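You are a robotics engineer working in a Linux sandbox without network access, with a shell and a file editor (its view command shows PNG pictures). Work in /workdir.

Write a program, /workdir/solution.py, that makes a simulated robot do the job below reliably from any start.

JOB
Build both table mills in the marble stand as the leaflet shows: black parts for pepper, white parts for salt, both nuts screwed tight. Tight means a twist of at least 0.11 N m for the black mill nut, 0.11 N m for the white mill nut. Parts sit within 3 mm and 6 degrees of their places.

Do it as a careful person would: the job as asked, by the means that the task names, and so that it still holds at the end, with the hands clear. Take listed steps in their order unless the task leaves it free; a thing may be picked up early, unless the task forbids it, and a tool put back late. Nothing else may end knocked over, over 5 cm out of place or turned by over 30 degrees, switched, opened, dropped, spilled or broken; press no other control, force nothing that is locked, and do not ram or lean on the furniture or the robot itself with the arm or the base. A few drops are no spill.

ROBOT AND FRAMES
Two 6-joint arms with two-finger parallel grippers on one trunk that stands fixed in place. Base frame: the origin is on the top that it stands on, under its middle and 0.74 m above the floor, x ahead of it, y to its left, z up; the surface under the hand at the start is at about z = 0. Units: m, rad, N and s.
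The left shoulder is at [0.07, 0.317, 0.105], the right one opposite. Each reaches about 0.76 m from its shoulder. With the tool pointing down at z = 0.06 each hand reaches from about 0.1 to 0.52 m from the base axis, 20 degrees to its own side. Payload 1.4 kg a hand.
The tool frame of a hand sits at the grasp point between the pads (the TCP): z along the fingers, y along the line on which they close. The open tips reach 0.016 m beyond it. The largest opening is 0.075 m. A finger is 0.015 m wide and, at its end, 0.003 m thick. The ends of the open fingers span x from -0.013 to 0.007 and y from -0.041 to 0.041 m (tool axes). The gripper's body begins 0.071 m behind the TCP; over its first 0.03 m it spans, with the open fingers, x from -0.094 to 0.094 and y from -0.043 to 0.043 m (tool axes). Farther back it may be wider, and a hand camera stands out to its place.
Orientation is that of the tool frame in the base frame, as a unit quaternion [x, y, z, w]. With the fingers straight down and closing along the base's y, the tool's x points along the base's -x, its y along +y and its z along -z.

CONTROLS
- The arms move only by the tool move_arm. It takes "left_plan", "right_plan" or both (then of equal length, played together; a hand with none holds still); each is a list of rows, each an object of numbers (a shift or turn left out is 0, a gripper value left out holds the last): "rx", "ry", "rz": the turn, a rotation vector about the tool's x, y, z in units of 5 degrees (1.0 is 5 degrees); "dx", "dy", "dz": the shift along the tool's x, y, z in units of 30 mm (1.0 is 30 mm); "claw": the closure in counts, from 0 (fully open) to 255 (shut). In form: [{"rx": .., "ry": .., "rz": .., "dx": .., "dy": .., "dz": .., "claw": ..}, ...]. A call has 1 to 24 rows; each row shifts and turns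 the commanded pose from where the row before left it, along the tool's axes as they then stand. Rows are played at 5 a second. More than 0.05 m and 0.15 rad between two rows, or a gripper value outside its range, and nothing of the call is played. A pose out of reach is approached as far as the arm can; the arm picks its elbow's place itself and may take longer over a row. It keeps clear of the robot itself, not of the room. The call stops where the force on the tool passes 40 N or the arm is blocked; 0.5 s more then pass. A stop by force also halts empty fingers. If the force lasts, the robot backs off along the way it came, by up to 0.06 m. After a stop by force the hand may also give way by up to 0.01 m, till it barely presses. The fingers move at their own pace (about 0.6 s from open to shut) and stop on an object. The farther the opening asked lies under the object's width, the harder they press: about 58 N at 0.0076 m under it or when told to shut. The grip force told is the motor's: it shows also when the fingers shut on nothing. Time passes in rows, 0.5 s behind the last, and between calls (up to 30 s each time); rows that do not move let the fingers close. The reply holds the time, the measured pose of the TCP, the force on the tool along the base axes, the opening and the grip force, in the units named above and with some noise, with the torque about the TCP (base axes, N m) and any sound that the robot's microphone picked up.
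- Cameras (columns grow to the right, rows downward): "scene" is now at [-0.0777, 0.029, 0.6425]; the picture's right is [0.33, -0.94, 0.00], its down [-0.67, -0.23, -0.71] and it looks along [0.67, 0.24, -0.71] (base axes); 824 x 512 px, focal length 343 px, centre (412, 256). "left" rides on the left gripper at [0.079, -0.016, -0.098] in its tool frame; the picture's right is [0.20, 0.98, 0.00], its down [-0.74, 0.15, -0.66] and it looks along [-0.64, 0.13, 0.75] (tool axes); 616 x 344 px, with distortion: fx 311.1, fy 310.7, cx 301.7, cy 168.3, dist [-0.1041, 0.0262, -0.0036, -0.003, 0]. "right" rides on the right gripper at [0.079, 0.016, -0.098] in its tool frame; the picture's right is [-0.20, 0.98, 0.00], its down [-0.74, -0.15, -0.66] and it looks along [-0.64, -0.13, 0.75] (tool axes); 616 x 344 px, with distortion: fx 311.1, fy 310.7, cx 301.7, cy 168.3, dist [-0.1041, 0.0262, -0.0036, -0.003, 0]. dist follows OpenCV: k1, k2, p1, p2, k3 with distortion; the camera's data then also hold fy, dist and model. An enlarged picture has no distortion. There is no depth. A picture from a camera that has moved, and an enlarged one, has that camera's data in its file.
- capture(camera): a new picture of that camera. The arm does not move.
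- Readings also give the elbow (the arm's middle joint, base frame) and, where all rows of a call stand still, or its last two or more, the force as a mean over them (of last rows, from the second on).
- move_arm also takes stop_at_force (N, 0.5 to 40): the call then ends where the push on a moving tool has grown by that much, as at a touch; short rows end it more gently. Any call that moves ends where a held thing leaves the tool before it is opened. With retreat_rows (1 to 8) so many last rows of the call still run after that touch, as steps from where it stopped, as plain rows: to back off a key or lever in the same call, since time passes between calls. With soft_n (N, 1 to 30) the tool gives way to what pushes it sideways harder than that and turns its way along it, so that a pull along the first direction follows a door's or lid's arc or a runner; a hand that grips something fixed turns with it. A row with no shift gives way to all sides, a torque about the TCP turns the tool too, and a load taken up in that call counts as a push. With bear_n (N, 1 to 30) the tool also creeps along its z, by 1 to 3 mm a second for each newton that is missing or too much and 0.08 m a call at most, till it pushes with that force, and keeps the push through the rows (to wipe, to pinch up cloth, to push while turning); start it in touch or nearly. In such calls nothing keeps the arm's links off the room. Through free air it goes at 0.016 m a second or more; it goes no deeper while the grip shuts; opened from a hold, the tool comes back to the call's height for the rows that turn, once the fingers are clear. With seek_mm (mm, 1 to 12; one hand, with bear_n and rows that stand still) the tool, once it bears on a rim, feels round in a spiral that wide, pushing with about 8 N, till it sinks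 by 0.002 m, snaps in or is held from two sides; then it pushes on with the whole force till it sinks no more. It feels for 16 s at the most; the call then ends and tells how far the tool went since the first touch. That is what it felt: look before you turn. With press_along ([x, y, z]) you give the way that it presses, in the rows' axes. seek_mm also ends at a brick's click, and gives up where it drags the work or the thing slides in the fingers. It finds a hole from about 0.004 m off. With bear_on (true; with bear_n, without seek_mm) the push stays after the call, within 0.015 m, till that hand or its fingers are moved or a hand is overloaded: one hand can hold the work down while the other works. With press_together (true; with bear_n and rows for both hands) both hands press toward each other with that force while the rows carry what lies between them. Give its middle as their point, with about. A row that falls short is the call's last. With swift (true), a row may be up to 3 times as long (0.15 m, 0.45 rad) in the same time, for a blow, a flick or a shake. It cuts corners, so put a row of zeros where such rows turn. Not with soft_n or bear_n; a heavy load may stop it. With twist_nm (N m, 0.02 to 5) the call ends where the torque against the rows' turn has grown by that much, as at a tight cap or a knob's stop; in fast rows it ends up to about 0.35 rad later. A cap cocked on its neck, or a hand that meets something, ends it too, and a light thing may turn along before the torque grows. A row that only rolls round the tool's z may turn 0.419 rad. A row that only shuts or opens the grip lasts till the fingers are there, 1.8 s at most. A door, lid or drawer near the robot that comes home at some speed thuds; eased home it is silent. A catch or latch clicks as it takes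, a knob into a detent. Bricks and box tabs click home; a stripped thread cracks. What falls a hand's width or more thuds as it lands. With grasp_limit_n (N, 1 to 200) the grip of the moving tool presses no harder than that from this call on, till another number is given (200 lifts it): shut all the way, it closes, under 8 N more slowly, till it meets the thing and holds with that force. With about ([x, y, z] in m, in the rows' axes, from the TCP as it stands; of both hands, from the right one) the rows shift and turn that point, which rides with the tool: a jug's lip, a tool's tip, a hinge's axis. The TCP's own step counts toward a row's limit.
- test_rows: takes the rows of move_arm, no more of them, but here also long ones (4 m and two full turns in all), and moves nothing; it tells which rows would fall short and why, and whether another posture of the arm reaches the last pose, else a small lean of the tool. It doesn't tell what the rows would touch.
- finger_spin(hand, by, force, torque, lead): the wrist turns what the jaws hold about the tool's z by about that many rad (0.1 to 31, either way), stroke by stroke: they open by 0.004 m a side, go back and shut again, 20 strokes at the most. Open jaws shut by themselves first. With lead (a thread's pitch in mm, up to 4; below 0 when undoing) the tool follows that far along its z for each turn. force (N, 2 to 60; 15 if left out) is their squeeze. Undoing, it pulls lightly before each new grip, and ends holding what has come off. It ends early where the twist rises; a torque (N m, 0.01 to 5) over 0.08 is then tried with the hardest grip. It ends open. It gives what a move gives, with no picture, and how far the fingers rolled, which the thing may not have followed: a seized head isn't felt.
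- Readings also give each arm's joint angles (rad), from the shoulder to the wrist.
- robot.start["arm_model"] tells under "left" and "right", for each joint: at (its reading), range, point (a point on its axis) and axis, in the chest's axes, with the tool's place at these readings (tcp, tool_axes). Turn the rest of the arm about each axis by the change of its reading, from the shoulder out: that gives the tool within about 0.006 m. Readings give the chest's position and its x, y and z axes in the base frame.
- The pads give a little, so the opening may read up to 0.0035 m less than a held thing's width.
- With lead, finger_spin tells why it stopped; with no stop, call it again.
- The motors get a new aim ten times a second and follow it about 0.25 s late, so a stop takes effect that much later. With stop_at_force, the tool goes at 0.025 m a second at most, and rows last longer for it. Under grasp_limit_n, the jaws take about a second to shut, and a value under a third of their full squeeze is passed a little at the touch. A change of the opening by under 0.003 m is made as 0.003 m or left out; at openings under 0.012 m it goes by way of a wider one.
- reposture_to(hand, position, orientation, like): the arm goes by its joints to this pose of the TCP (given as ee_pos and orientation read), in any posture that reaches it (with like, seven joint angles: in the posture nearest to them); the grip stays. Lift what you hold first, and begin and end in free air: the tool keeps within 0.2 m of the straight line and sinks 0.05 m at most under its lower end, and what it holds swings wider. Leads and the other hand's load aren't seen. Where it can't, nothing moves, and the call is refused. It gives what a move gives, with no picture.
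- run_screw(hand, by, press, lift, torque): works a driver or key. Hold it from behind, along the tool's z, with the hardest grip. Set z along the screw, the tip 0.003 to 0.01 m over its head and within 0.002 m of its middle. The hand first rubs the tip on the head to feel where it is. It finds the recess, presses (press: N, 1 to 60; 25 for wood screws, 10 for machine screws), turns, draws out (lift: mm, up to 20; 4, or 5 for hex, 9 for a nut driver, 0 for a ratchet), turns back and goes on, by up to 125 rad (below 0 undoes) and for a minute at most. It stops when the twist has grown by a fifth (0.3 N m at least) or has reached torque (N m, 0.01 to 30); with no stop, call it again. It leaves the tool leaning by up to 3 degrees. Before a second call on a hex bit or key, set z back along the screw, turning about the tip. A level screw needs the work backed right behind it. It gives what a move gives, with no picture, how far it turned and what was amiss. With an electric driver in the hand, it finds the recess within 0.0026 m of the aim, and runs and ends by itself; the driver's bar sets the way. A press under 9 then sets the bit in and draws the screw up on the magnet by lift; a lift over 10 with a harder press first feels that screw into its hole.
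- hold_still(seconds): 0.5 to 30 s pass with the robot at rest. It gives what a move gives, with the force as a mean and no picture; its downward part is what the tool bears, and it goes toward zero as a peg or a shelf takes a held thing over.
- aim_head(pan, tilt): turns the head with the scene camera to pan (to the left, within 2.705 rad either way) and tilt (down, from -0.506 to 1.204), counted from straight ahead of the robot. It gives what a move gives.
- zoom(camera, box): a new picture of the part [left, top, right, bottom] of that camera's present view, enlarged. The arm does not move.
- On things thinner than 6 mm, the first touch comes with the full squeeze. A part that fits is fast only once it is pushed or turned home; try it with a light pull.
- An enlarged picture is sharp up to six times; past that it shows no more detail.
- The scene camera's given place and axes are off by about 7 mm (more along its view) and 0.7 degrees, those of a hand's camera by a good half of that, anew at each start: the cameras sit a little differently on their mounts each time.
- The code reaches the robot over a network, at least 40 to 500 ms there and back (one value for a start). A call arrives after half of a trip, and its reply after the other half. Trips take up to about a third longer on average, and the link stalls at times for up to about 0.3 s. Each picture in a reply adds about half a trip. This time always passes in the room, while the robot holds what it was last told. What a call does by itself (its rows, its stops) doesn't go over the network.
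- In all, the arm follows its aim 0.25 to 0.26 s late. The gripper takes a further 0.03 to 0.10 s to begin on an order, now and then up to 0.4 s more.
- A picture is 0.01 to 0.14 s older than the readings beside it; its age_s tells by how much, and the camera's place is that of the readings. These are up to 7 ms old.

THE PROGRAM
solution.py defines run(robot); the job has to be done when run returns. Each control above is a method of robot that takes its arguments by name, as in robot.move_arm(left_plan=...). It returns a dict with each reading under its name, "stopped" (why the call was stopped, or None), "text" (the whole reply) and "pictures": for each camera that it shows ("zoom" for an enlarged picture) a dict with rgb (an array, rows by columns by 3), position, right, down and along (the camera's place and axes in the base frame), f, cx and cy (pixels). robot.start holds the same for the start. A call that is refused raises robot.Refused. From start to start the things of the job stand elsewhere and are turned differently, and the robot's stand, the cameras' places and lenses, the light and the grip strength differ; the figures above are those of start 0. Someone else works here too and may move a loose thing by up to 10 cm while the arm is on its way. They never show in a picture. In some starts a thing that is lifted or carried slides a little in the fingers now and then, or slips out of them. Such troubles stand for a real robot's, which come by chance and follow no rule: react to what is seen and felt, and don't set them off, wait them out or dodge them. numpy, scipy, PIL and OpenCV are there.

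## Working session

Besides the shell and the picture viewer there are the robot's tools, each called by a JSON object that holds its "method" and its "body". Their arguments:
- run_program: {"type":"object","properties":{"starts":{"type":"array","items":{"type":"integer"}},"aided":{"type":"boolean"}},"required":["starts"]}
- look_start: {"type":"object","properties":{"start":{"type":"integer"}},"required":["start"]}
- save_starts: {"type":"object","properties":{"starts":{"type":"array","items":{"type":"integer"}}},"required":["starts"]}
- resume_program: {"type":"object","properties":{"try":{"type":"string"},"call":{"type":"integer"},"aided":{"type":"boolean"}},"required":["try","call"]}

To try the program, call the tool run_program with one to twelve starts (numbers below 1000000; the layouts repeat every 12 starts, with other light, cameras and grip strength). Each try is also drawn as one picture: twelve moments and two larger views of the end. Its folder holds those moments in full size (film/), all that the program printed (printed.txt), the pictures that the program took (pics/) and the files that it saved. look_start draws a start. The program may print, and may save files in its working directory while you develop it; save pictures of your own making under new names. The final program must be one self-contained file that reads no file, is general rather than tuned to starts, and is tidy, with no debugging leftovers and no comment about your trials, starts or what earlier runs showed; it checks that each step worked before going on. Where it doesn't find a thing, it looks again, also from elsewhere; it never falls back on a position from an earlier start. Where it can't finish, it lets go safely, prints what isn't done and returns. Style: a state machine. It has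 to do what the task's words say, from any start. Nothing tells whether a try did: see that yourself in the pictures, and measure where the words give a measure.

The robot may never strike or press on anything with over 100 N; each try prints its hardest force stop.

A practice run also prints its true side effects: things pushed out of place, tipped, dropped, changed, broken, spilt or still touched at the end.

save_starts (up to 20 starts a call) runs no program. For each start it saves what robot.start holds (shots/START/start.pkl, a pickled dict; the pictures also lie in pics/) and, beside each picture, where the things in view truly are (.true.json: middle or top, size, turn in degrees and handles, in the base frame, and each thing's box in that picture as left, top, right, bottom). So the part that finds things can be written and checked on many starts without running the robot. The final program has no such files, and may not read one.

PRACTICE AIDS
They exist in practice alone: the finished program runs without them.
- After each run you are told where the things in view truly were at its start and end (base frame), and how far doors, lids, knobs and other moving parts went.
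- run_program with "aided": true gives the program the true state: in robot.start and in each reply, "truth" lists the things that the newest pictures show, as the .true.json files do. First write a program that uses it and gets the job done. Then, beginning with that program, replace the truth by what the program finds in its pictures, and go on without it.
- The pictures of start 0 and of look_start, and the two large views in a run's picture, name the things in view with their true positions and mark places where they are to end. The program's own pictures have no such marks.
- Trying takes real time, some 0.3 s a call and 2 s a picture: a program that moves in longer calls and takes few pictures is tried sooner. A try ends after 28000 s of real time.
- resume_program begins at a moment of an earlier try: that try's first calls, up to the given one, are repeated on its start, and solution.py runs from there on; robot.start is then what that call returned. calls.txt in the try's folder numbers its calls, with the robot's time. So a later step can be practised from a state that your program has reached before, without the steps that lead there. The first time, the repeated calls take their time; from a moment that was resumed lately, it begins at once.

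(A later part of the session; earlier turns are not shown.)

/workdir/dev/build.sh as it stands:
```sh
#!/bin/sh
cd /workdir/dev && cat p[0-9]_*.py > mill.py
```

```bash
cd /workdir/dev; cat p9_job.py dbg.py sm.py
```

```text
# ---------------------------------------------------------------------------------- the job

class Job:
    """The state machine: each state is a method that does its work and returns the next state."""

    MOST_TROUBLES = 10      # on one step

    def __init__(self, robot):
        self.crew = Crew(robot)
        self.world = self.crew.world
        self.scout, self.picker, self.fitter = Scout(self.crew), Picker(self.crew), Fitter(self.crew)
        self.mill = self.arm = self.thing = self.grasp = self.gauge = None      # what is being worked on, and with what
        self.troubles = 0

    def run(self):
        state = self.wake
        while state and self.troubles <= self.MOST_TROUBLES:
            try:
                state = state()
            except Trouble as trouble:
                print(f"{state.__name__}: {trouble}")
                self.troubles += 1
                state = self.recover
        if state:
            self.give_up()

    def wake(self):
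        self.crew.wake()
        return self.survey

    def survey(self):
        for arm in self.crew.arms:
            if not arm.load:
                self.crew.park(arm)
        self.scout.survey()
        return self.deliver if self.arm and self.arm.load else self.choose

    def choose(self):
        """Takes the leaflet's steps in their order, each for both mills."""
        for arm in self.crew.arms:
            self.crew.park(arm)
        if not self.scout.unchanged():
            return self.survey
        mills = sorted(self.world.mills, key=lambda mill: -mill.well[1])
        for self.mill in mills:
            if not self.mill.checked:
                return self.check
            if not self.mill.needs() and not self.mill.tight:
                return self.screw
        if not self.world.wanted():
            return self.inspect
        most = max(len(mill.needs()) for mill in mills)
        for self.mill in (mill for mill in mills if len(mill.needs()) == most):
            things = [thing for thing in self.world.loose if (thing.kind, thing.colour) == self.mill.needs()[0]]
            if things:
                self.arm, self.thing, self.grasp = self.picker.choose(things, self.mill)
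                return self.pick
        return self.search

    def search(self):
        while not any(str(thing) == "{1} {0}".format(*self.mill.needs()[0]) for thing in self.world.loose):
            if not self.scout.search():
                self.scout.mistaken.clear()
                self.troubles += 3
                raise Trouble("a {1} {0} is nowhere to be seen".format(*self.mill.needs()[0]))
        return self.choose

    def pick(self):
        self.scout.lost_at = self.thing.middle
        try:
            if self.grasp is None:
                self.troubles += 1
                self.picker.shove(self.thing)
                return self.survey
            if self.picker.pick(self.arm, self.thing, self.grasp):
                return self.deliver
        except Gone:
            self.world.loose.remove(self.thing)
            self.scout.mistaken.append(self.thing)
            raise
        self.troubles += 1
        return self.choose

    def deliver(self):
        """Fits the part in; or, if this hand cannot do so as it holds it, stands it up for the left hand."""
        arm, thing = self.arm, self.arm.load
        berth = self.fitter.berth(self.mill, thing.kind, arm.grip) if arm is self.crew.left and thing.tries < 2 else None
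        if berth is None:
            self.picker.put_down(arm)
            return self.survey
        thing.tries += 1
        self.gauge = self.fitter.approach(self.mill, thing.kind, berth)
        return self.fit_in

    def fit_in(self):
        self.fitter.fit_in(self.gauge)
        return self.check

    def check(self):
        """Looks whether the part that went into the mill last sits right."""
        mill, kind = self.mill, self.mill.parts[-1]
        self.gauge = self.gauge or self.fitter.approach(mill, kind, self.fitter.hover(mill, kind, HOLDS[kind]))
        try:
            if not self.fitter.seated(self.gauge):
                return self.regrip
        except Gone:
            mill.remove()
            raise
        print(f"the {kind} of the {mill} is in place")
        mill.checked, self.gauge, self.troubles = True, None, 0
        self.crew.park(self.crew.right)
        return self.screw if kind == "nut" else self.choose

    def regrip(self):
        """Takes hold of a part that sits wrongly on its mill, to fit it in again."""
        gauge, self.arm = self.gauge, self.crew.left
        print(f"the {gauge.kind} of the {self.mill} does not sit right")
        self.troubles += 2
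        self.thing = Thing(gauge.kind, self.mill.colour, gauge.frame * gauge.place)
        pose = self.thing.pose
        grip = tips_at(pose.on_axis(HOLDS[gauge.kind]), self.arm.pose.R).inverse() * pose
        self.picker.close_in(self.arm, self.thing, pose, grip, [(gauge.base, gauge.frame)])
        self.mill.remove()
        self.fitter.lift(gauge, 0.007)
        return self.fit_in

    def screw(self):
        self.fitter.screw(self.mill)
        print(f"the nut of the {self.mill} is tight")
        self.troubles = 0
        return self.choose

    def inspect(self):
        for mill in self.world.mills:
            view = self.crew.head.look(mill.well + mill.shape.corners, 0.02)
            fit = Fit(view, mill.shape, Pose(mill.well), 0.005, 0.05, screens=[(STAND, self.world.stand)]).run()
            if fit.score < 0.4 or angle_between(fit.pose.axis, UP) > 0.1:
                print(f"not done: the {mill} does not seem to stand straight in its well")
        print("both mills are built")

    def free_hand(self, arm):
        """Draws a hand out of where it was working; a part that it lost over a mill may have fallen into place."""
        tips = arm.pose.point(TIPS)
        over = next((mill for mill in self.world.mills if mill.well is not None and norm((tips - mill.well)[:2]) < 0.03), None)
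        if arm.load and not (arm.holding() and (arm.load.kind, arm.load.colour) in self.mill.needs()):
            if over is self.mill and (arm.load.kind, arm.load.colour) in over.needs():
                over.add(arm.load.kind)
            arm.let_go()
        if arm.load and over:
            rise = over.well[2] + HOVERS[arm.load.kind] - (arm.pose * arm.grip).p[2]
            arm.slide(arm.pose.shifted(UP * max(rise, 0.0)), step=0.006)
        elif not arm.load and (over or tips[2] < 0.1):
            arm.slide(arm.pose.shifted(-arm.pose.axis * 0.05), step=0.008)

    def recover(self):
        self.gauge = None
        for arm in self.crew.arms:
            self.free_hand(arm)
        return self.survey

    def give_up(self):
        for arm in self.crew.arms:
            for step in (self.free_hand, self.picker.put_down, self.crew.park):
                try:
                    if arm.load or step != self.picker.put_down:
                        step(arm)
                except Trouble as trouble:
                    print(trouble)
        for mill in self.world.mills:
            if not mill.tight:
                lacking = ", ".join(kind for kind, _ in mill.needs())
                print(f"not done: the {mill} lacks its {lacking}" if lacking else f"not done: the nut of the {mill} is not tight")


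def run(robot):
    Job(robot).run()
"""dev hooks: prints states, fits and truth; saves overlays."""
import time, pickle, numpy as np, cv2, mill, traceback, os
from mill import *
np.set_printoptions(precision=1,suppress=True,linewidth=190)
T={}; LINK=[None]; NC=[0]; PIC=[0]; OPT=dict(overlay=True,pkl=False,verbose=True)
NAME={'peppercorn jar':('jar','black'),'rock salt jar':('jar','white')}
def kc(o):
    n=o['name'].split()
    if o['name'] in NAME: return NAME[o['name']]
    if n[-1] in STEPS and 'thumb' not in n: return n[-1],'steel' if n[-1] in STEEL else n[0]
_call=Link.call
def call(self,control,**a):
    LINK[0]=self; NC[0]+=1
    if NC[0]>OPT.get('cap',1e9): raise RuntimeError('cap')
    r=_call(self,control,**a)
    if control in('zoom','capture'):
        T['last']=r.get('truth')
    elif any(w in r.get('text','') for w in('reach','meet','thud','crack','click')):
        print('   !',NC[0],[l for l in r['text'].split('\n') if any(w in l for w in('reach','meet','thud','crack','click'))])
    if control=='move_arm' and r.get('stopped') and OPT['verbose']:
        h='left' if 'left_plan' in a else 'right'
        print('      stop',NC[0],r['stopped'][11:].replace('(left hand)','')[:34],np.array(r[h+'_wrist_force']))
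    return r
Link.call=call
def now(): return f"[{NC[0]} t{LINK[0].readings.get('time',0):.0f} cpu{time.process_time():.0f}]" if LINK[0] else '[]'
def draw(view,fits,txt):
    if not OPT['overlay']: return
    im=(255*(view.rgb[:,:,::-1]/255.)**(1/1.4)).astype(np.uint8).copy()
    for k,f in enumerate(fits):
        if f is None: continue
        for u in view.project(f.edges(f.pose)[0]):
            x,y=int(round(u[0])),int(round(u[1]))
            if 0<=x<im.shape[1]-1 and 0<=y<im.shape[0]-1: im[y:y+2,x:x+2]=[(0,255,0),(255,0,255),(0,255,255)][k%3]
    cv2.putText(im,f'{NC[0]} {txt}',(4,14),0,.5,(255,255,0)); os.makedirs('ov',exist_ok=True); cv2.imwrite(f'ov/{NC[0]:04d}_{PIC[0]}.jpg',im,[cv2.IMWRITE_JPEG_QUALITY,88]); PIC[0]+=1
    if OPT['pkl']: pickle.dump(dict(rgb=view.rgb.astype(np.uint8),eye=view.eye,axes=view.axes,f=view.f,centre=view.centre,truth=T.get('last'),poses=[f and (f.guess.p,f.guess.R,f.pose.p,f.pose.R) for f in fits],txt=txt),open(f'ov/{NC[0]:04d}_{PIC[0]-1}.pkl','wb'))
def wrap_method(cls,name):
    def deco(f):
        old=getattr(cls,name)
        def new(self,*a,**k): return f(old,self,*a,**k)
        new.__name__=name; setattr(cls,name,new)
    return deco
for st in 'wake survey choose search pick deliver fit_in check regrip screw inspect recover give_up'.split():
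    @wrap_method(Job,st)
    def _(old,self,st=st):
        if st not in('choose','fit_in','check'): print(now(),st.upper(),*( [self.arm.name,self.thing,self.thing.middle*1000,'lying' if self.thing.lying else '', 'lean',self.grasp and round(np.arcsin(-self.grasp.R[2,0]),2)] if st=='pick' else []))
        r=old(self)
        if st in('survey','search'):
            w=self.world
            print('    stand',w.stand.p[:2]*1000,np.degrees(bearing(w.stand.R[:,0])).round(),'lack',less(w.wanted(),w.loose),'clutter',len(w.clutter),' '.join(f"{t.kind[:2]}{t.colour[0]}{t.score:.2f}{'' if t.upright else 'L' if t.lying else 'U'}" for t in w.loose))
        return r
def true_rel(g):
    L=T.get('last')
    if not L: return None
    jars=[o for o in L if kc(o)==('jar',g.mill.colour)]
    parts=[o for o in L if kc(o) and kc(o)[0]==g.kind]
    if g.kind=='jar':
        st=[o for o in L if o['name']=='marble mill stand']
        if not st or not jars: return None
        S=Pose(at_height(st[0]['centre'],0),rot(UP*np.radians(st[0]['yaw'])))
        W=min((S.point(w*vec(1,s,1)) for w in WELLS for s in(1,-1)),key=lambda w:norm(w-g.mill.well))
        return np.r_[(np.array(jars[0]['centre'])-W-UP*.074)*1000,jars[0]['tilt']]
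    if not jars or not parts: return None
    j=np.array(jars[0]['centre']); o=min(parts,key=lambda o:norm(np.array(o['centre'])-j-UP*.08))
    return np.r_[(np.array(o['centre'])-j+UP*(.074-g.part.height/2))*1000,o['tilt'],jars[0]['tilt']]
@wrap_method(Gauge,'find_mill')
def _(old,self,camera,expected):
    r=old(self,camera,expected)
    if r is None: print('      no mill in',camera.name,NC[0])
    return r
def log(self,camera,base,part):
    hand=self.__dict__.pop('hand',None)
    if base: draw(base.view,[base,part and (part if part.view is base.view else None)] if hand is None else [base,part,hand],f'{camera.name} {self.kind} {base.score:.2f} {part.score if part else 0:.2f}')
    self.txt=getattr(self,'txt','')
    if base and part:
        p=base.pose.inverse()*part.pose
        self.txt+=f' {camera.name[0]}{p.on_axis(self.part.height/2)*1000-UP*self.part.height*500}{base.score:.2f}/{part.score:.2f}'
        if hand: self.txt+=f' h{hand.score:.2f}{(base.pose.local(part.guess.on_axis(self.part.height/2))-UP*self.part.height/2)*1000}'
    elif base: self.txt+=f' {camera.name[0]} nopart'
    t=true_rel(self)
    if t is not None: self.tr=t
Gauge.log=log
@wrap_method(Gauge,'read')
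def _(old,self,resting=None):
    self.txt=''; self.tr=None; e=self.expected() if resting is None else None
    p=old(self,resting)
    if e: self.txt+=f' e{e.on_axis(self.part.height/2)*1000-UP*self.part.height*500}'
    if OPT['verbose']: print('     ',NC[0],'G',p.on_axis(self.part.height/2)*1000-UP*self.part.height*500,f'{np.degrees(angle_between(p.axis,UP)):.1f}','true',self.tr,self.txt)
    return p
@wrap_method(Picker,'recognise')
def _(old,self,arm,thing):
    try: return old(self,arm,thing)
    finally:
        F=sorted(self.fits,key=lambda e:-e[1].evidence)
        draw(F[0][1].view,[F[0][1]],f'recog {F[0][0]} {F[0][1].score:.2f}')
        print('    recog',NC[0],' '.join(f"{k}{f.pose.axis[2]:+.1f}:{f.score:.2f}/{f.evidence:.2f}" for k,f in F[:4]),'pale',round(F[0][1].paleness(),2),'off',(F[0][1].pose.on_axis(F[0][1].shape.height/2)-thing.middle)*1000)
@wrap_method(Picker,'look')
def _(old,self,arm,shape,guess,*a,**k):
    f=old(self,arm,shape,guess,*a,**k); draw(f.view,[f],f'look {f.score:.2f}')
    if OPT['verbose']: print('      look',NC[0],f'{f.score:.2f}',arm.pose.local(f.pose.p)*1000)
    return f
@wrap_method(Arm,'review_grip')
def _(old,self,*a):
    g=self.grip; f=old(self,*a)
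    if f: draw(f.view,[f],f'grip {f.score:.2f}')
    if OPT['verbose'] and (not a or not f or norm(g.p-self.grip.p)>.0015): print('      grip',NC[0],g.p*1000,'->',self.grip.p*1000,self.grip.axis,'w',self.opening,f and round(f.score,2))
    return f
def relyaw():
    L=T.get('last') or []; N=[o for o in L if kc(o) and kc(o)[0]=='nut' and o['centre'][2]>.1]
    return [(o['name'][0],(o['yaw']-j['yaw'])%360,j['yaw']) for o in N for j in L if kc(j)==('jar',kc(o)[1])]
Fitter.report=lambda self,h,firm,stopped: print('    stroke',NC[0],round(h*1000,2),round(firm),stopped,round(getattr(self,'turned',0),2),self.arm.reading('wrist_force'),self.arm.reading('wrist_torque').tolist(),relyaw())
@wrap_method(Scout,'search')
def _(old,self):
    n=len(self.blind); t=time.process_time(); r=old(self); print('    search',NC[0],r,n,'->',len(self.blind),[str(t) for t in self.world.loose[-2:]],round(time.process_time()-t,1)); return r
# ---- snapshots for resume
@wrap_method(Job,'choose')
def _(old,self):
    L=self.crew.link; r,L.robot=L.robot,None; rd=L.readings; L.readings={k:v for k,v in rd.items() if k not in('pictures','arm_model')}
    g,self.scout.last_glance=self.scout.last_glance,None
    os.makedirs('snap',exist_ok=True)
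    if OPT.get('snap') and 'wake' not in self.__dict__: pickle.dump(self,open(f'snap/{NC[0]}.pkl','wb'))
    L.robot=r; L.readings=rd; self.scout.last_glance=g
    return old(self)
def resume(robot,run,n,state='choose'):
    import glob
    job=pickle.load(open(glob.glob(f'/workdir/runs/{run}*/snap/{n}.pkl')[0],'rb')); job.crew.link.robot=robot; NC[0]=n; LINK[0]=job.crew.link
    job.scout.unchanged=lambda: (job.scout.__dict__.pop('unchanged'),setattr(job.scout,'last_glance',job.scout.glance()),True)[2]
    job.wake=getattr(job,state); Job.run(job)
@wrap_method(Aim,'note')
def _(old,self,spot,play,passed):
    old(self,spot,play,passed); print('      peck',NC[0],'ok' if passed else 'MISS',spot[:2]*1000,'play',round(play*1000,2),'next',self.best(play)[:2]*1000)
@wrap_method(Picker,'shove')
def _(old,self,thing):
    print('    shove',thing); return old(self,thing)
"""sm.py RUN : one line per insertion + troubles"""
import sys,glob,re
for f in sorted(glob.glob(f'/workdir/runs/{sys.argv[1]}*/printed.txt')):
    L=open(f).read().split('\n'); out=[]; pk=''; reads=0; st=[]; t=''; err=[]
    for l in L:
        s=l.strip()
        m=re.match(r'\[(\d+) t(\d+) cpu(\d+)\]',s)
        if m: t=m.group(1)
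        if s.startswith('peck'): pk+='o' if ' ok ' in s else 'x'
        elif re.match(r'\d+ G',s):
            reads+=1; m=re.match(r'\d+ G \[(.*?)\].*?true \[(.*?)\]',s)
            if m:
                a,b=[[float(v) for v in g.split()] for g in m.groups()]; err.append(((a[0]-b[0])**2+(a[1]-b[1])**2)**.5)
        elif s.startswith('stroke'): st.append(s.split())
        elif s.endswith('is in place'):
            e=sorted(err[-4:]); out.append(f"{s.split()[1][:2]}{s.split()[4][0]}:{pk}/{reads}"+(f"e{e[len(e)//2]:.1f}" if e else '')); pk='';reads=0; err=[]
        elif s.endswith('is tight'):
            out.append(f"tight({sum(x[3]=='0' for x in st)}+{','.join(x[5][1:] if x[5][0]=='0' else x[5][:3] for x in st if x[3]!='0')} h{st[-1][2]})"); st=[];reads=0;err=[]
        elif re.match(r'(\w+: |not done|Traceback|\w+Error|both mills|shove|the .* does not sit)',s): out.append(f'\n   @{t} {pk} {s[:90]}\n  '); pk=''
        elif s.startswith('!'): out.append('\n   '+s[:100]+'\n  ')
        elif s.startswith('search'): out.append('S'+s.split()[1])
        elif s.endswith('END'): out.append(s)
    print(f.split('/')[-2],' '.join(out).replace('\n   \n','\n'))
```

```bash
cd /workdir/dev; sh build.sh; python -c "import mill"; cp stub.py ../solution.py; cat ../solution.py
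```

```text
import sys; sys.path.insert(0,'/workdir/dev')
import mill, dbg
dbg.OPT.update(pkl=True,snap=True,cap=1700)
def run(robot):
    try: mill.run(robot)
    except RuntimeError as e: print(repr(e))
    finally: print(dbg.now(),'END')
```

{"method": "run_program", "body": {"starts": [2,9,11,7], "aided": true}}

```text
start 2: the program ran to its end; ended at 469 s after 467 calls; force stops 0; side effects: none; picture: runs/021_start2/film.png
truly, at the start (base frame, m): marble mill stand middle [0.304, 0.42, 0.013], turned -92.0 degrees; peppercorn jar middle [0.406, 0.322, 0.074], turned -6.0 degrees; mill spring middle [0.357, 0.159, 0.008], turned -17.0 degrees; black grinding ring middle [0.275, 0.624, 0.012], turned -71.0 degrees; black grinding cone middle [0.127, 0.495, 0.01], turned -115.0 degrees; steel mill crown middle [0.31, 0.053, 0.025], turned -144.0 degrees; rock salt jar middle [0.137, -0.029, 0.074], turned 165.0 degrees; mill spring middle [0.56, 0.514, 0.008], turned 93.0 degrees; white grinding ring middle [0.35, 0.582, 0.012], turned -179.0 degrees; white grinding cone middle [0.393, 0.078, 0.01], turned -159.0 degrees; steel mill crown middle [0.338, 0.236, 0.025], turned 138.0 degrees; white mill nut middle [0.414, 0.225, 0.009], turned 76.0 degrees; red crossbar middle [0.35, -0.25, 0.021], turned 0.0 degrees; black thumb nut middle [0.415, -0.38, 0.009], turned -180.0 degrees; bar rest middle [0.35, -0.205, 0.007], turned 0.0 degrees; funnel bridge middle [0.35, -0.165, 0.018], turned 0.0 degrees
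truly, at the end (base frame, m): marble mill stand middle [0.304, 0.42, 0.013], turned -92.0 degrees; peppercorn jar middle [0.314, 0.474, 0.086], turned 11.0 degrees; mill spring middle [0.314, 0.474, 0.116], turned 60.0 degrees; black grinding ring middle [0.275, 0.624, 0.012], turned -71.0 degrees; black grinding cone middle [0.127, 0.495, 0.01], turned -115.0 degrees; steel mill crown middle [0.31, 0.053, 0.025], turned -144.0 degrees; rock salt jar middle [0.312, 0.365, 0.086], turned -82.0 degrees; mill spring middle [0.56, 0.514, 0.008], turned 93.0 degrees; white grinding ring middle [0.35, 0.582, 0.012], turned -179.0 degrees; white grinding cone middle [0.393, 0.078, 0.01], turned -159.0 degrees; steel mill crown middle [0.338, 0.236, 0.025], turned 138.0 degrees; white mill nut middle [0.414, 0.225, 0.009], turned 76.0 degrees
off [-17.1   1.5  -7.9]
pick: the steel spring is not where it was seen
[310 t336 cpu56] RECOVER
   ! 311 ['left hand out of reach, approached as far as the arm can: row 4 (row 4: joint 4 at its end (1 is at the shoulder); short by 0.007 m and 0.0 rad)']
[311 t338 cpu56] SURVEY
    stand [305.1 420.6] -92.0 lack [('spring', 'steel')] clutter 9 crs0.84 crs0.85 cow0.83 nuw0.94 cob0.83 rib0.93 riw0.98 nub0.84
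[336 t343 cpu61] SEARCH
    search 352 True 968 -> 803 ['black nut', 'steel spring'] 2.6
    stand [305.1 420.6] -92.0 lack [] clutter 9 crs0.84 crs0.85 cow0.83 nuw0.94 cob0.83 rib0.93 riw0.98 nub0.84 sps0.69
[355 t379 cpu64] PICK left steel spring [416.3 497.4   8. ]  lean 0.35
    recog 359 spring-0.1:0.54/0.50 spring-0.0:0.47/0.42 spring+0.0:0.45/0.40 spring+1.0:0.45/0.40 pale 2.41 off [-54.3  38.3  49.2]
pick: the steel spring is not where it was seen
[359 t387 cpu64] RECOVER
[360 t390 cpu64] SURVEY
    stand [305.1 420.5] -92.0 lack [('spring', 'steel')] clutter 9 crs0.83 crs0.85 cow0.83 nuw0.93 cob0.83 rib0.93 riw0.97 nub0.84
[387 t394 cpu69] SEARCH
    search 404 True 967 -> 713 ['black nut', 'steel spring'] 2.6
    stand [305.1 420.5] -92.0 lack [] clutter 9 crs0.83 crs0.85 cow0.83 nuw0.93 cob0.83 rib0.93 riw0.97 nub0.84 sps0.70
[407 t431 cpu73] PICK left steel spring [573.7 538.    8. ]  lean None
    shove steel spring
pick: neither hand can get at the steel spring
[407 t431 cpu73] RECOVER
[407 t431 cpu73] SURVEY
    stand [305.1 420.6] -92.0 lack [] clutter 9 crs0.83 crs0.84 cow0.83 nuw0.94 cob0.82 rib0.93 riw0.98 nub0.84 sps0.70
[427 t431 cpu77] PICK left steel spring [573.7 538.    8. ]  lean None
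    shove steel spring
pick: neither hand can get at the steel spring
[427 t431 cpu78] RECOVER
[427 t431 cpu78] SURVEY
    stand [305.1 420.6] -92.0 lack [] clutter 9 crs0.83 crs0.85 cow0.83 nuw0.93 cob0.83 rib0.93 riw0.98 nub0.84 sps0.70
[447 t431 cpu82] PICK left steel spring [573.7 538.    8. ]  lean None
    shove steel spring
pick: neither hand can get at the steel spring
[447 t431 cpu83] RECOVER
[447 t431 cpu83] SURVEY
    stand [305.1 420.6] -92.0 lack [] clutter 9 crs0.83 crs0.85 cow0.83 nuw0.94 cob0.83 rib0.93 riw0.98 nub0.84 sps0.70
[467 t431 cpu87] PICK left steel spring [573.7 538.    8. ]  lean None
    shove steel spring
pick: neither hand can get at the steel spring
[467 t431 cpu88] GIVE_UP
not done: the pepper mill lacks its ring, cone, crown, nut
not done: the salt mill lacks its spring, ring, cone, crown, nut
[467 t431 cpu88] END

start 9: the program ran to its end; ended at 557 s after 641 calls; force stops 0; side effects: none; picture: runs/021_start9/film.png
truly, at the start (base frame, m): marble mill stand middle [0.33, 0.273, 0.013], turned -87.0 degrees; peppercorn jar middle [0.365, 0.026, 0.074], turned -91.0 degrees; mill spring middle [0.532, 0.458, 0.008], turned 140.0 degrees; steel mill crown middle [0.494, -0.123, 0.025], turned -122.0 degrees; rock salt jar middle [0.219, 0.049, 0.074], turned -175.0 degrees; mill spring middle [0.391, 0.133, 0.008], turned 48.0 degrees; white grinding cone middle [0.223, 0.119, 0.01], turned 154.0 degrees; steel mill crown middle [0.11, -0.091, 0.025], turned 122.0 degrees; black mill nut middle [0.287, 0.121, 0.009], turned 44.0 degrees; white mill nut middle [0.116, 0.209, 0.009], turned -85.0 degrees; funnel bridge middle [0.35, -0.265, 0.018], turned 0.0 degrees; red crossbar middle [0.35,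 -0.35, 0.021], turned 0.0 degrees; bar rest middle [0.35, -0.305, 0.007], turned 0.0 degrees; black thumb nut middle [0.415, -0.48, 0.009], turned -180.0 degrees; leaflet middle [0.577, 0.147, 0.133], turned -89.0 degrees; mill parts board middle [0.195, 0.285, 0.01], turned -90.0 degrees
truly, at the end (base frame, m): marble mill stand middle [0.33, 0.273, 0.013], turned -87.0 degrees; peppercorn jar middle [0.337, 0.328, 0.086], turned -44.0 degrees; black grinding ring middle [0.337, 0.328, 0.12], turned 93.0 degrees; black grinding cone middle [0.237, 0.445, 0.01], turned -155.0 degrees; steel mill crown middle [0.494, -0.123, 0.025], turned -122.0 degrees; rock salt jar middle [0.341, 0.217, 0.086], turned -138.0 degrees; mill spring middle [0.342, 0.217, 0.116], turned 8.0 degrees; white grinding ring middle [0.124, 0.389, 0.012], turned -144.0 degrees; white grinding cone middle [0.223, 0.119, 0.01], turned 154.0 degrees; steel mill crown middle [0.11, -0.091, 0.025], turned 122.0 degrees; black mill nut middle [0.287, 0.121, 0.009], turned 44.0 degrees; white mill nut middle [0.116, 0.209, 0.009], turned -85.0 degrees
-0.4  2.6]
   ! 597 ["left hand out of reach, approached as far as the arm can: row 5 (row 5: the arm would meet the robot's body; short by 0.007 m and 0.0 rad)"]
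      look 598 0.84 [-1.7  1.5 77.8]
   ! 599 ["left hand out of reach, approached as far as the arm can: row 1 (row 1: the arm would meet the robot's body; short by 0.008 m and 0.0 rad)"]
      look 600 0.85 [-1.7  1.5 77.7]
   ! 601 ["left hand out of reach, approached as far as the arm can: row 1 (row 1: the arm would meet the robot's body; short by 0.004 m and 0.0 rad)"]
      look 602 0.83 [-1.7  1.5 77.7]
   ! 603 ["left hand out of reach, approached as far as the arm can: row 1 (row 1: the arm would meet the robot's body; short by 0.004 m and 0.0 rad)"]
      look 604 0.85 [-1.8  1.4 77.7]
   ! 605 ["left hand out of reach, approached as far as the arm can: row 1 (row 1: the arm would meet the robot's body; short by 0.004 m and 0.0 rad)"]
      look 606 0.84 [-1.8  1.4 77.6]
pick: the fingers did not get round the white ring
[606 t524 cpu84] RECOVER
[607 t526 cpu84] SURVEY
    stand [331.5 274.2] -87.0 lack [] clutter 8 crs0.86 crs0.77 nub0.82 cow0.87 cob0.77 nuw0.92 riw0.89
[626 t531 cpu89] PICK left white ring [126.8 397.5  12. ]  lean 0.15
    recog 629 ring+1.0:0.84/0.90 ring+1.0:0.85/0.90 nut-1.0:0.65/0.64 nut+1.0:0.53/0.52 pale 1.99 off [ 1.  -0.9  2.6]
   ! 630 ["left hand out of reach, approached as far as the arm can: row 4 (row 4: the arm would meet the robot's body; short by 0.006 m and 0.0 rad)"]
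      look 631 0.85 [ 1.3  1.4 82.7]
   ! 632 ["left hand out of reach, approached as far as the arm can: row 1 (row 1: the arm would meet the robot's body; short by 0.008 m and 0.0 rad)"]
      look 633 0.84 [ 1.5  1.4 82.6]
   ! 634 ["left hand out of reach, approached as far as the arm can: row 1 (row 1: the arm would meet the robot's body; short by 0.003 m and 0.0 rad)"]
      look 635 0.85 [ 1.5  1.4 82.6]
   ! 636 ["left hand out of reach, approached as far as the arm can: row 1 (row 1: the arm would meet the robot's body; short by 0.004 m and 0.0 rad)"]
      look 637 0.86 [ 2.1  1.4 81.8]
   ! 638 ["left hand out of reach, approached as far as the arm can: row 1 (row 1: the arm would meet the robot's body; short by 0.004 m and 0.0 rad)"]
      look 639 0.86 [ 2.   1.4 81.8]
pick: the fingers did not get round the white ring
[639 t550 cpu90] GIVE_UP
not done: the pepper mill lacks its cone, crown, nut
not done: the salt mill lacks its ring, cone, crown, nut
[641 t557 cpu90] END

start 11: the program ran to its end; ended at 1312 s after 1136 calls; force stops 0; side effects: none; picture: runs/021_start11/film.png
truly, at the start (base frame, m): marble mill stand middle [0.384, 0.333, 0.013], turned -99.0 degrees; peppercorn jar middle [0.432, 0.147, 0.074], turned -21.0 degrees; mill spring middle [0.512, 0.507, 0.008], turned 72.0 degrees; black grinding ring middle [0.318, 0.162, 0.012], turned 78.0 degrees; black grinding cone middle [0.215, 0.566, 0.01], turned -12.0 degrees; steel mill crown middle [0.508, -0.095, 0.025], turned 36.0 degrees; rock salt jar middle [0.363, 0.064, 0.074], turned -89.0 degrees; mill spring middle [0.374, 0.512, 0.008], turned -35.0 degrees; white grinding ring middle [0.149, 0.389, 0.012], turned -16.0 degrees; white grinding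 cone middle [0.432, 0.513, 0.01], turned 147.0 degrees; steel mill crown middle [0.19, 0.129, 0.025], turned 83.0 degrees; black mill nut middle [0.126, 0.201, 0.009], turned -10.0 degrees; white mill nut middle [0.429, 0.033, 0.009], turned -45.0 degrees; red crossbar middle [0.4, -0.3, 0.021], turned 0.0 degrees; bar rest middle [0.4, -0.255, 0.007], turned 0.0 degrees; funnel bridge middle [0.4, -0.215, 0.018], turned 0.0 degrees
truly, at the end (base frame, m): marble mill stand middle [0.385, 0.333, 0.013], turned -100.0 degrees; peppercorn jar middle [0.402, 0.387, 0.086], turned 72.0 degrees; mill spring middle [0.383, 0.279, 0.116], turned -166.0 degrees; black grinding cone middle [0.402, 0.387, 0.134], turned -3.0 degrees; steel mill crown middle [0.383, 0.28, 0.127], turned -163.0 degrees; rock salt jar middle [0.383, 0.279, 0.086], turned 73.0 degrees; mill spring middle [0.403, 0.387, 0.116], turned -8.0 degrees; white grinding ring middle [0.383, 0.279, 0.12], turned 24.0 degrees; white grinding cone middle [0.383, 0.28, 0.134], turned -114.0 degrees; steel mill crown middle [0.402, 0.387, 0.127], turned -178.0 degrees; black mill nut middle [0.402, 0.387, 0.16], turned 68.0 degrees; white mill nut middle [0.383, 0.279, 0.16], turned 126.0 degrees
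40.0, 171.0)]
      1087 G [ -0.3   0.3 141.9] 0.1 true [  0.    0.  141.5   0.    0. ]  l[ -0.4   0.4 141.9]0.83/0.79
    stroke 1088 141.94 0 False 1.58 [-2.3  0.7 -1.8] [-0.05, -0.02, -0.01] [('b', 356.0, 72.0), ('w', 304.0, 119.0)]
      1089 G [ -0.2   0.2 141.6] 0.4 true [  0.    0.  141.5   0.    0. ]  l[ -0.5  -0.  141.9]0.83/0.78
    stroke 1090 141.62 0 False 1.58 [-2.3 -0.2 -1.7] [0.0, -0.02, -0.03] [('b', 356.0, 72.0), ('w', 226.0, 110.0)]
      1091 G [ -0.1   0.1 141.4] 0.1 true [  0.    0.  141.5   0.    0. ]  l[ -0.3   0.  141.5]0.83/0.75
    stroke 1092 141.39 0 False 1.58 [-0.6  0.1 -0.7] [-0.02, 0.0, 0.01] [('b', 356.0, 72.0), ('w', 142.0, 104.0)]
      1093 G [ -0.2   0.1 141.2] 0.2 true [  0.    0.  140.5   0.    0. ]  l[ -0.7  -0.2 141.6]0.83/0.72
    stroke 1094 141.16 0 False 1.58 [-0.2  0.  -0.2] [-0.03, 0.04, -0.03] [('b', 356.0, 72.0), ('w', 61.0, 99.0)]
      1095 G [ -0.2   0.2 141.1] 0.3 true [  0.    0.  140.5   0.    0. ]  l[ -0.6  -0.1 141.4]0.82/0.70
    stroke 1099 141.07 13 0 1.59 [-2.5  0.   1.6] [-0.12, -0.06, 0.02] [('b', 356.0, 72.0), ('w', 355.0, 79.0)]
      1102 G [ -0.1   0.1 140.8] 0.1 true [  0.    0.  140.5   0.    0. ]  l[ -0.6  -0.2 141.1]0.84/0.71
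    stroke 1106 140.75 13 0 1.59 [-3.6  0.2  1.4] [-0.15, -0.01, 0.03] [('b', 356.0, 72.0), ('w', 265.0, 79.0)]
      1109 G [ -0.2   0.2 140.7] 0.6 true [  0.    0.  140.5   0.    0. ]  l[  0.2   0.8 140.1]0.84/0.68
    stroke 1112 140.69 14 0 1.59 [-2.6  0.2  1.2] [-0.11, -0.06, 0.06] [('b', 356.0, 72.0), ('w', 176.0, 78.0)]
      1115 G [  0.1  -0.1 140.7] 1.2 true [  0.    0.  140.5   0.    0. ]  l[  2.    1.6 138.7]0.85/0.73
      stop 1118 row 14 : the torque grew by the am [-1.5 -1.   1.3]
    stroke 1118 140.72 14 0 0.59 [-1.5 -1.   1.3] [0.03, -0.01, -0.03] [('b', 356.0, 72.0), ('w', 87.0, 77.0)]
      1121 G [  0.3  -0.5 139.8] 0.1 true [  0.    0.  139.5   0.    0. ]  l[ -0.2  -1.3 140.5]0.83/0.71
      stop 1124 row 8 : the torque grew by the amo [-2.7  0.1  1.2]
    stroke 1124 139.78 15 1 0.09 [-2.7  0.1  1.2] [0.06, 0.0, -0.04] [('b', 356.0, 72.0), ('w', 54.0, 79.0)]
      1127 G [  0.3  -0.4 139.8] 0.2 true [  0.    0.  139.5   0.    0. ]  l[  0.1  -0.9 140.2]0.83/0.68
      stop 1130 row 9 : the torque grew by the amo [-0.4 -1.6  0.3]
    stroke 1130 139.83 15 2 0.18 [-0.4 -1.6  0.3] [0.08, -0.04, 0.0] [('b', 356.0, 72.0), ('w', 53.0, 79.0)]
the nut of the salt mill is tight
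[1134 t1312 cpu123] INSPECT
both mills are built
[1136 t1312 cpu123] END

start 7: the program ran to its end; ended at 2131 s after 1598 calls; force stops 0; side effects: none; picture: runs/021_start7/film.png
truly, at the start (base frame, m): marble mill stand middle [0.298, 0.165, 0.013], turned -86.0 degrees; peppercorn jar middle [0.372, -0.311, 0.074], turned -87.0 degrees; mill spring middle [0.153, -0.142, 0.008], turned -138.0 degrees; black grinding ring middle [0.182, -0.01, 0.012], turned 141.0 degrees; black grinding cone middle [0.245, 0.37, 0.01], turned 9.0 degrees; steel mill crown middle [0.516, -0.348, 0.025], turned -107.0 degrees; rock salt jar middle [0.32, -0.203, 0.074], turned -126.0 degrees; mill spring middle [0.434, 0.099, 0.008], turned -103.0 degrees; white grinding ring middle [0.444, 0.256, 0.012], turned 126.0 degrees; white grinding cone middle [0.296, -0.297, 0.01], turned 10.0 degrees; steel mill crown middle [0.406, 0.032, 0.025], turned -177.0 degrees; black mill nut middle [0.402, 0.192, 0.009], turned 132.0 degrees; white mill nut middle [0.531, 0.309, 0.009], turned 131.0 degrees; funnel bridge middle [0.35, -0.415, 0.018], turned 0.0 degrees; bar rest middle [0.35, -0.455, 0.007], turned 0.0 degrees; red crossbar middle [0.35, -0.5, 0.021], turned 0.0 degrees
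truly, at the end (base frame, m): marble mill stand middle [0.299, 0.165, 0.013], turned -86.0 degrees; peppercorn jar middle [0.304, 0.22, 0.086], turned 97.0 degrees; steel mill crown middle [0.312, 0.11, 0.127], turned -101.0 degrees; rock salt jar middle [0.312, 0.11, 0.086], turned 149.0 degrees; mill spring middle [0.304, 0.22, 0.116], turned 131.0 degrees; white grinding ring middle [0.312, 0.111, 0.12], turned 19.0 degrees; steel mill crown middle [0.304, 0.22, 0.127], turned -82.0 degrees; black mill nut middle [0.304, 0.22, 0.16], turned -38.0 degrees; white mill nut middle [0.312, 0.11, 0.16], turned 10.0 degrees
.0), ('w', 109.0, 162.0)]
      1544 G [ -0.1   0.5 141.5] 0.4 true [  0.    0.  141.5   0.    0. ]  l[ -0.2   0.8 141.5]0.77/0.61
    stroke 1545 141.55 0 False 1.58 [-0.7  1.6  0.2] [-0.03, -0.01, 0.01] [('b', 225.0, 97.0), ('w', 22.0, 162.0)]
      1546 G [ -0.1   0.5 141.2] 0.1 true [  0.    0.  141.5   0.    0. ]  l[ -1.    0.7 141.8]0.77/0.63
    stroke 1548 141.21 0 False 1.58 [ 1.3 -0.3  0. ] [-0.02, -0.02, -0.04] [('b', 225.0, 97.0), ('w', 307.0, 152.0)]
      1549 G [ -0.1   0.6 141. ] 0.1 true [  0.    0.  140.5   0.    0. ]  l[ -0.9   0.9 141.5]0.77/0.59
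    stroke 1553 140.97 13 0 1.58 [-3.6  1.9  2.3] [-0.12, 0.03, 0.02] [('b', 225.0, 97.0), ('w', 220.0, 151.0)]
      1556 G [ -0.    0.3 140.9] 0.4 true [  0.    0.  140.5   0.    0. ]  l[ -0.1   0.4 140.9]0.77/0.58
      1558 G [ -0.1   0.3 140.8] 0.1 true [  0.    0.  140.5   0.    0. ]  l[ -1.2   0.4 141.5]0.79/0.63
    stroke 1562 140.77 13 0 1.59 [-1.8  1.1  2.5] [-0.06, 0.06, 0.02] [('b', 225.0, 97.0), ('w', 130.0, 150.0)]
      1565 G [ -0.   -0.  140.6] 0.9 true [  0.    0.  140.5   0.    0. ]  l[  0.2  -0.1 140.4]0.79/0.56
      1567 G [ -0.    0.1 140.4] 0.1 true [  0.    0.  140.5   0.    0. ]  l[ -1.6   0.  141.5]0.80/0.60
    stroke 1571 140.45 14 0 1.59 [-1.4  2.1  2.1] [-0.09, 0.09, 0.03] [('b', 225.0, 97.0), ('w', 39.0, 150.0)]
      1574 G [ -0.   -0.1 140.6] 1.2 true [  0.    0.  140.5   0.    0. ]  l[  1.1  -0.2 139.8]0.78/0.54
      1576 G [ -0.    0.  140.2] 0.3 true [  0.    0.  140.5   0.    0. ]  l[ -1.4  -0.1 141.2]0.79/0.60
      stop 1578 row 24 : the torque grew by the am [-0.6  1.6  0.4]
    stroke 1578 140.24 14 0 1.45 [-0.6  1.6  0.4] [-0.11, 0.01, 0.05] [('b', 225.0, 97.0), ('w', 309.0, 150.0)]
      1581 G [ -0.   -0.  140.3] 0.3 true [  0.    0.  139.5   0.    0. ]  l[ -0.3  -0.1 140.4]0.80/0.51
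      1583 G [ -0.   -0.  140.1] 0.2 true [  0.    0.  139.5   0.    0. ]  l[ -1.5  -0.2 141.1]0.79/0.60
      stop 1586 row 8 : the torque grew by the amo [-1.6  0.5  0.6]
    stroke 1586 140.08 15 1 0.13 [-1.6  0.5  0.6] [0.07, -0.09, -0.03] [('b', 225.0, 97.0), ('w', 223.0, 152.0)]
      1589 G [ -0.    0.  140.1] 0.2 true [  0.    0.  139.5   0.    0. ]  l[ -1.5  -0.1 141.1]0.78/0.61
      stop 1592 row 8 : the torque grew by the amo [-2.1  1.5  0.7]
    stroke 1592 140.06 15 2 0.04 [-2.1  1.5  0.7] [0.02, 0.0, -0.08] [('b', 225.0, 97.0), ('w', 223.0, 148.0)]
the nut of the salt mill is tight
[1596 t2129 cpu198] INSPECT
both mills are built
[1598 t2129 cpu198] END
```

```bash
cd /workdir/dev; python sm.py 021
```

```text
021_start11 jap:xo/6e1.4 jas:o/5e1.6 spp:oo/7e1.4 sps:oxo/12e0.6 rip:o/7e1.0 S317 S330 S339 S346 ris:o/8e0.7 cop:oo/10e0.8 cos:oo/7e0.5 
   @568  fit_in: the crown is not seen at the pepper mill
   @604  fit_in: the crown is not seen at the pepper mill
   crp:oo/11e0.4 crs:oo/8e0.9 nup:o/7e0.6 tight(21+1.5,1.5,1.5,1.5,1.5,1.5,.28,.39,.06,.07 h139.91) nus:o/8e1.1 tight(23+1.5,1.5,1.5,.59,.09,.18 h139.83) 
   @1134  both mills are built
   [1136 t1312 cpu123] END
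021_start2 jap:o/6e3.5 jas:o/5e0.9 spp:oxo/8e1.2 S248 S275 S297 
   @306  shove steel spring
   @306  pick: the steel spring is not where it was seen
   ! 311 ['left hand out of reach, approached as far as the arm can: row 4 (row 4: joint 4 at its end (
   S352 
   @355  pick: the steel spring is not where it was seen
   S404 
   @407  shove steel spring
   @407  pick: neither hand can get at the steel spring
   @427  shove steel spring
   @427  pick: neither hand can get at the steel spring
   @447  shove steel spring
   @447  pick: neither hand can get at the steel spring
   @467  shove steel spring
   @467  pick: neither hand can get at the steel spring
   @467  not done: the pepper mill lacks its ring, cone, crown, nut
   @467  not done: the salt mill lacks its spring, ring, cone, crown, nut
   [467 t431 cpu88] END
021_start7 jap:o/7e1.9 jas:o/7e1.7 
   @208  pick: the steel spring was lost from sight
   @251 oxxxx fit_in: the spring does not come in line with the pepper mill
   spp:xxxxxxxxxxxxoxxo/57e7.5 
   ! 527 ['heard: thud']
   @526  deliver: the left arm stopped in row 7 (left hand): the held thing left the tool
   @569  shove steel spring
   @620  pick: the fingers did not get round the steel spring
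   sps:oxo/10e1.5 rip:o/7e0.4 ris:o/7e0.6 cop:oo/8e0.4 cos:oo/8e1.1 crp:oxxxxxo/18e1.8 crs:oo/9e0.7 nup:o/9e1.2 tight(23+1.5,1.5,1.5,1.0,.07,.08 h140.23) 
   @1416  deliver: the left arm stopped in row 1 (left hand): the held thing left the tool
   nus:o/9e0.7 tight(21+1.5,1.5,1.5,1.4,.13,.04 h140.06) 
   @1596  both mills are built
   [1598 t2129 cpu198] END
021_start9 jap:o/5e1.2 jas:o/7e0.7 spp:oxxxxxxxo/14e0.8 sps:oo/6e0.9 rip:o/7e0.4 S322 
   ! 333 ["left hand out of reach, approached as far as the arm can: row 5 (row 5: the arm would meet t
   ! 335 ["left hand out of reach, approached as far as the arm can: row 1 (row 1: the arm would meet t
   ! 337 ["left hand out of reach, approached as far as the arm can: row 1 (row 1: the arm would meet t
   ! 339 ["left hand out of reach, approached as far as the arm can: row 1 (row 1: the arm would meet t
   ! 341 ["left hand out of reach, approached as far as the arm can: row 1 (row 1: the arm would meet t
   @329  pick: the fingers did not get round the white ring
   ! 366 ["left hand out of reach, approached as far as the arm can: row 4 (row 4: the arm would meet t
   ! 368 ["left hand out of reach, approached as far as the arm can: row 1 (row 1: the arm would meet t
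   ! 370 ["left hand out of reach, approached as far as the arm can: row 1 (row 1: the arm would meet t
   ! 372 ["left hand out of reach, approached as far as the arm can: row 1 (row 1: the arm would meet t
   ! 374 ["left hand out of reach, approached as far as the arm can: row 1 (row 1: the arm would meet t
   @362  pick: the fingers did not get round the white ring
   ! 399 ["left hand out of reach, approached as far as the arm can: row 5 (row 5: the arm would meet t
   ! 401 ["left hand out of reach, approached as far as the arm can: row 1 (row 1: the arm would meet t
   ! 403 ["left hand out of reach, approached as far as the arm can: row 1 (row 1: the arm would meet t
   ! 405 ["left hand out of reach, approached as far as the arm can: row 1 (row 1: the arm would meet t
   ! 407 ["left hand out of reach, approached as far as the arm can: row 1 (row 1: the arm would meet t
   @395  pick: the fingers did not get round the white ring
   ! 432 ["left hand out of reach, approached as far as the arm can: row 4 (row 4: the arm would meet t
   ! 434 ["left hand out of reach, approached as far as the arm can: row 1 (row 1: the arm would meet t
   ! 436 ["left hand out of reach, approached as far as the arm can: row 1 (row 1: the arm would meet t
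   ! 438 ["left hand out of reach, approached as far as the arm can: row 1 (row 1: the arm would meet t
   ! 440 ["left hand out of reach, approached as far as the arm can: row 1 (row 1: the arm would meet t
   @428  pick: the fingers did not get round the white ring
   ! 465 ["left hand out of reach, approached as far as the arm can: row 5 (row 5: the arm would meet t
   ! 467 ["left hand out of reach, approached as far as the arm can: row 1 (row 1: the arm would meet t
   ! 469 ["left hand out of reach, approached as far as the arm can: row 1 (row 1: the arm would meet t
   ! 471 ["left hand out of reach, approached as far as the arm can: row 1 (row 1: the arm would meet t
   ! 473 ["left hand out of reach, approached as far as the arm can: row 1 (row 1: the arm would meet t
   @461  pick: the fingers did not get round the white ring
   ! 498 ["left hand out of reach, approached as far as the arm can: row 5 (row 5: the arm would meet t
   ! 500 ["left hand out of reach, approached as far as the arm can: row 1 (row 1: the arm would meet t
   ! 502 ["left hand out of reach, approached as far as the arm can: row 1 (row 1: the arm would meet t
   ! 504 ["left hand out of reach, approached as far as the arm can: row 1 (row 1: the arm would meet t
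   ! 506 ["left hand out of reach, approached as far as the arm can: row 1 (row 1: the arm would meet t
   @494  pick: the fingers did not get round the white ring
   ! 531 ["left hand out of reach, approached as far as the arm can: row 5 (row 5: the arm would meet t
   ! 533 ["left hand out of reach, approached as far as the arm can: row 1 (row 1: the arm would meet t
   ! 535 ["left hand out of reach, approached as far as the arm can: row 1 (row 1: the arm would meet t
   ! 537 ["left hand out of reach, approached as far as the arm can: row 1 (row 1: the arm would meet t
   ! 539 ["left hand out of reach, approached as far as the arm can: row 1 (row 1: the arm would meet t
   @527  pick: the fingers did not get round the white ring
   ! 564 ["left hand out of reach, approached as far as the arm can: row 5 (row 5: the arm would meet t
   ! 566 ["left hand out of reach, approached as far as the arm can: row 1 (row 1: the arm would meet t
   ! 568 ["left hand out of reach, approached as far as the arm can: row 1 (row 1: the arm would meet t
   ! 570 ["left hand out of reach, approached as far as the arm can: row 1 (row 1: the arm would meet t
   ! 572 ["left hand out of reach, approached as far as the arm can: row 1 (row 1: the arm would meet t
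   @560  pick: the fingers did not get round the white ring
   ! 597 ["left hand out of reach, approached as far as the arm can: row 5 (row 5: the arm would meet t
   ! 599 ["left hand out of reach, approached as far as the arm can: row 1 (row 1: the arm would meet t
   ! 601 ["left hand out of reach, approached as far as the arm can: row 1 (row 1: the arm would meet t
   ! 603 ["left hand out of reach, approached as far as the arm can: row 1 (row 1: the arm would meet t
   ! 605 ["left hand out of reach, approached as far as the arm can: row 1 (row 1: the arm would meet t
   @593  pick: the fingers did not get round the white ring
   ! 630 ["left hand out of reach, approached as far as the arm can: row 4 (row 4: the arm would meet t
   ! 632 ["left hand out of reach, approached as far as the arm can: row 1 (row 1: the arm would meet t
   ! 634 ["left hand out of reach, approached as far as the arm can: row 1 (row 1: the arm would meet t
   ! 636 ["left hand out of reach, approached as far as the arm can: row 1 (row 1: the arm would meet t
   ! 638 ["left hand out of reach, approached as far as the arm can: row 1 (row 1: the arm would meet t
   @626  pick: the fingers did not get round the white ring
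   @639  not done: the pepper mill lacks its cone, crown, nut
   @639  not done: the salt mill lacks its ring, cone, crown, nut
   [641 t557 cpu90] END
```

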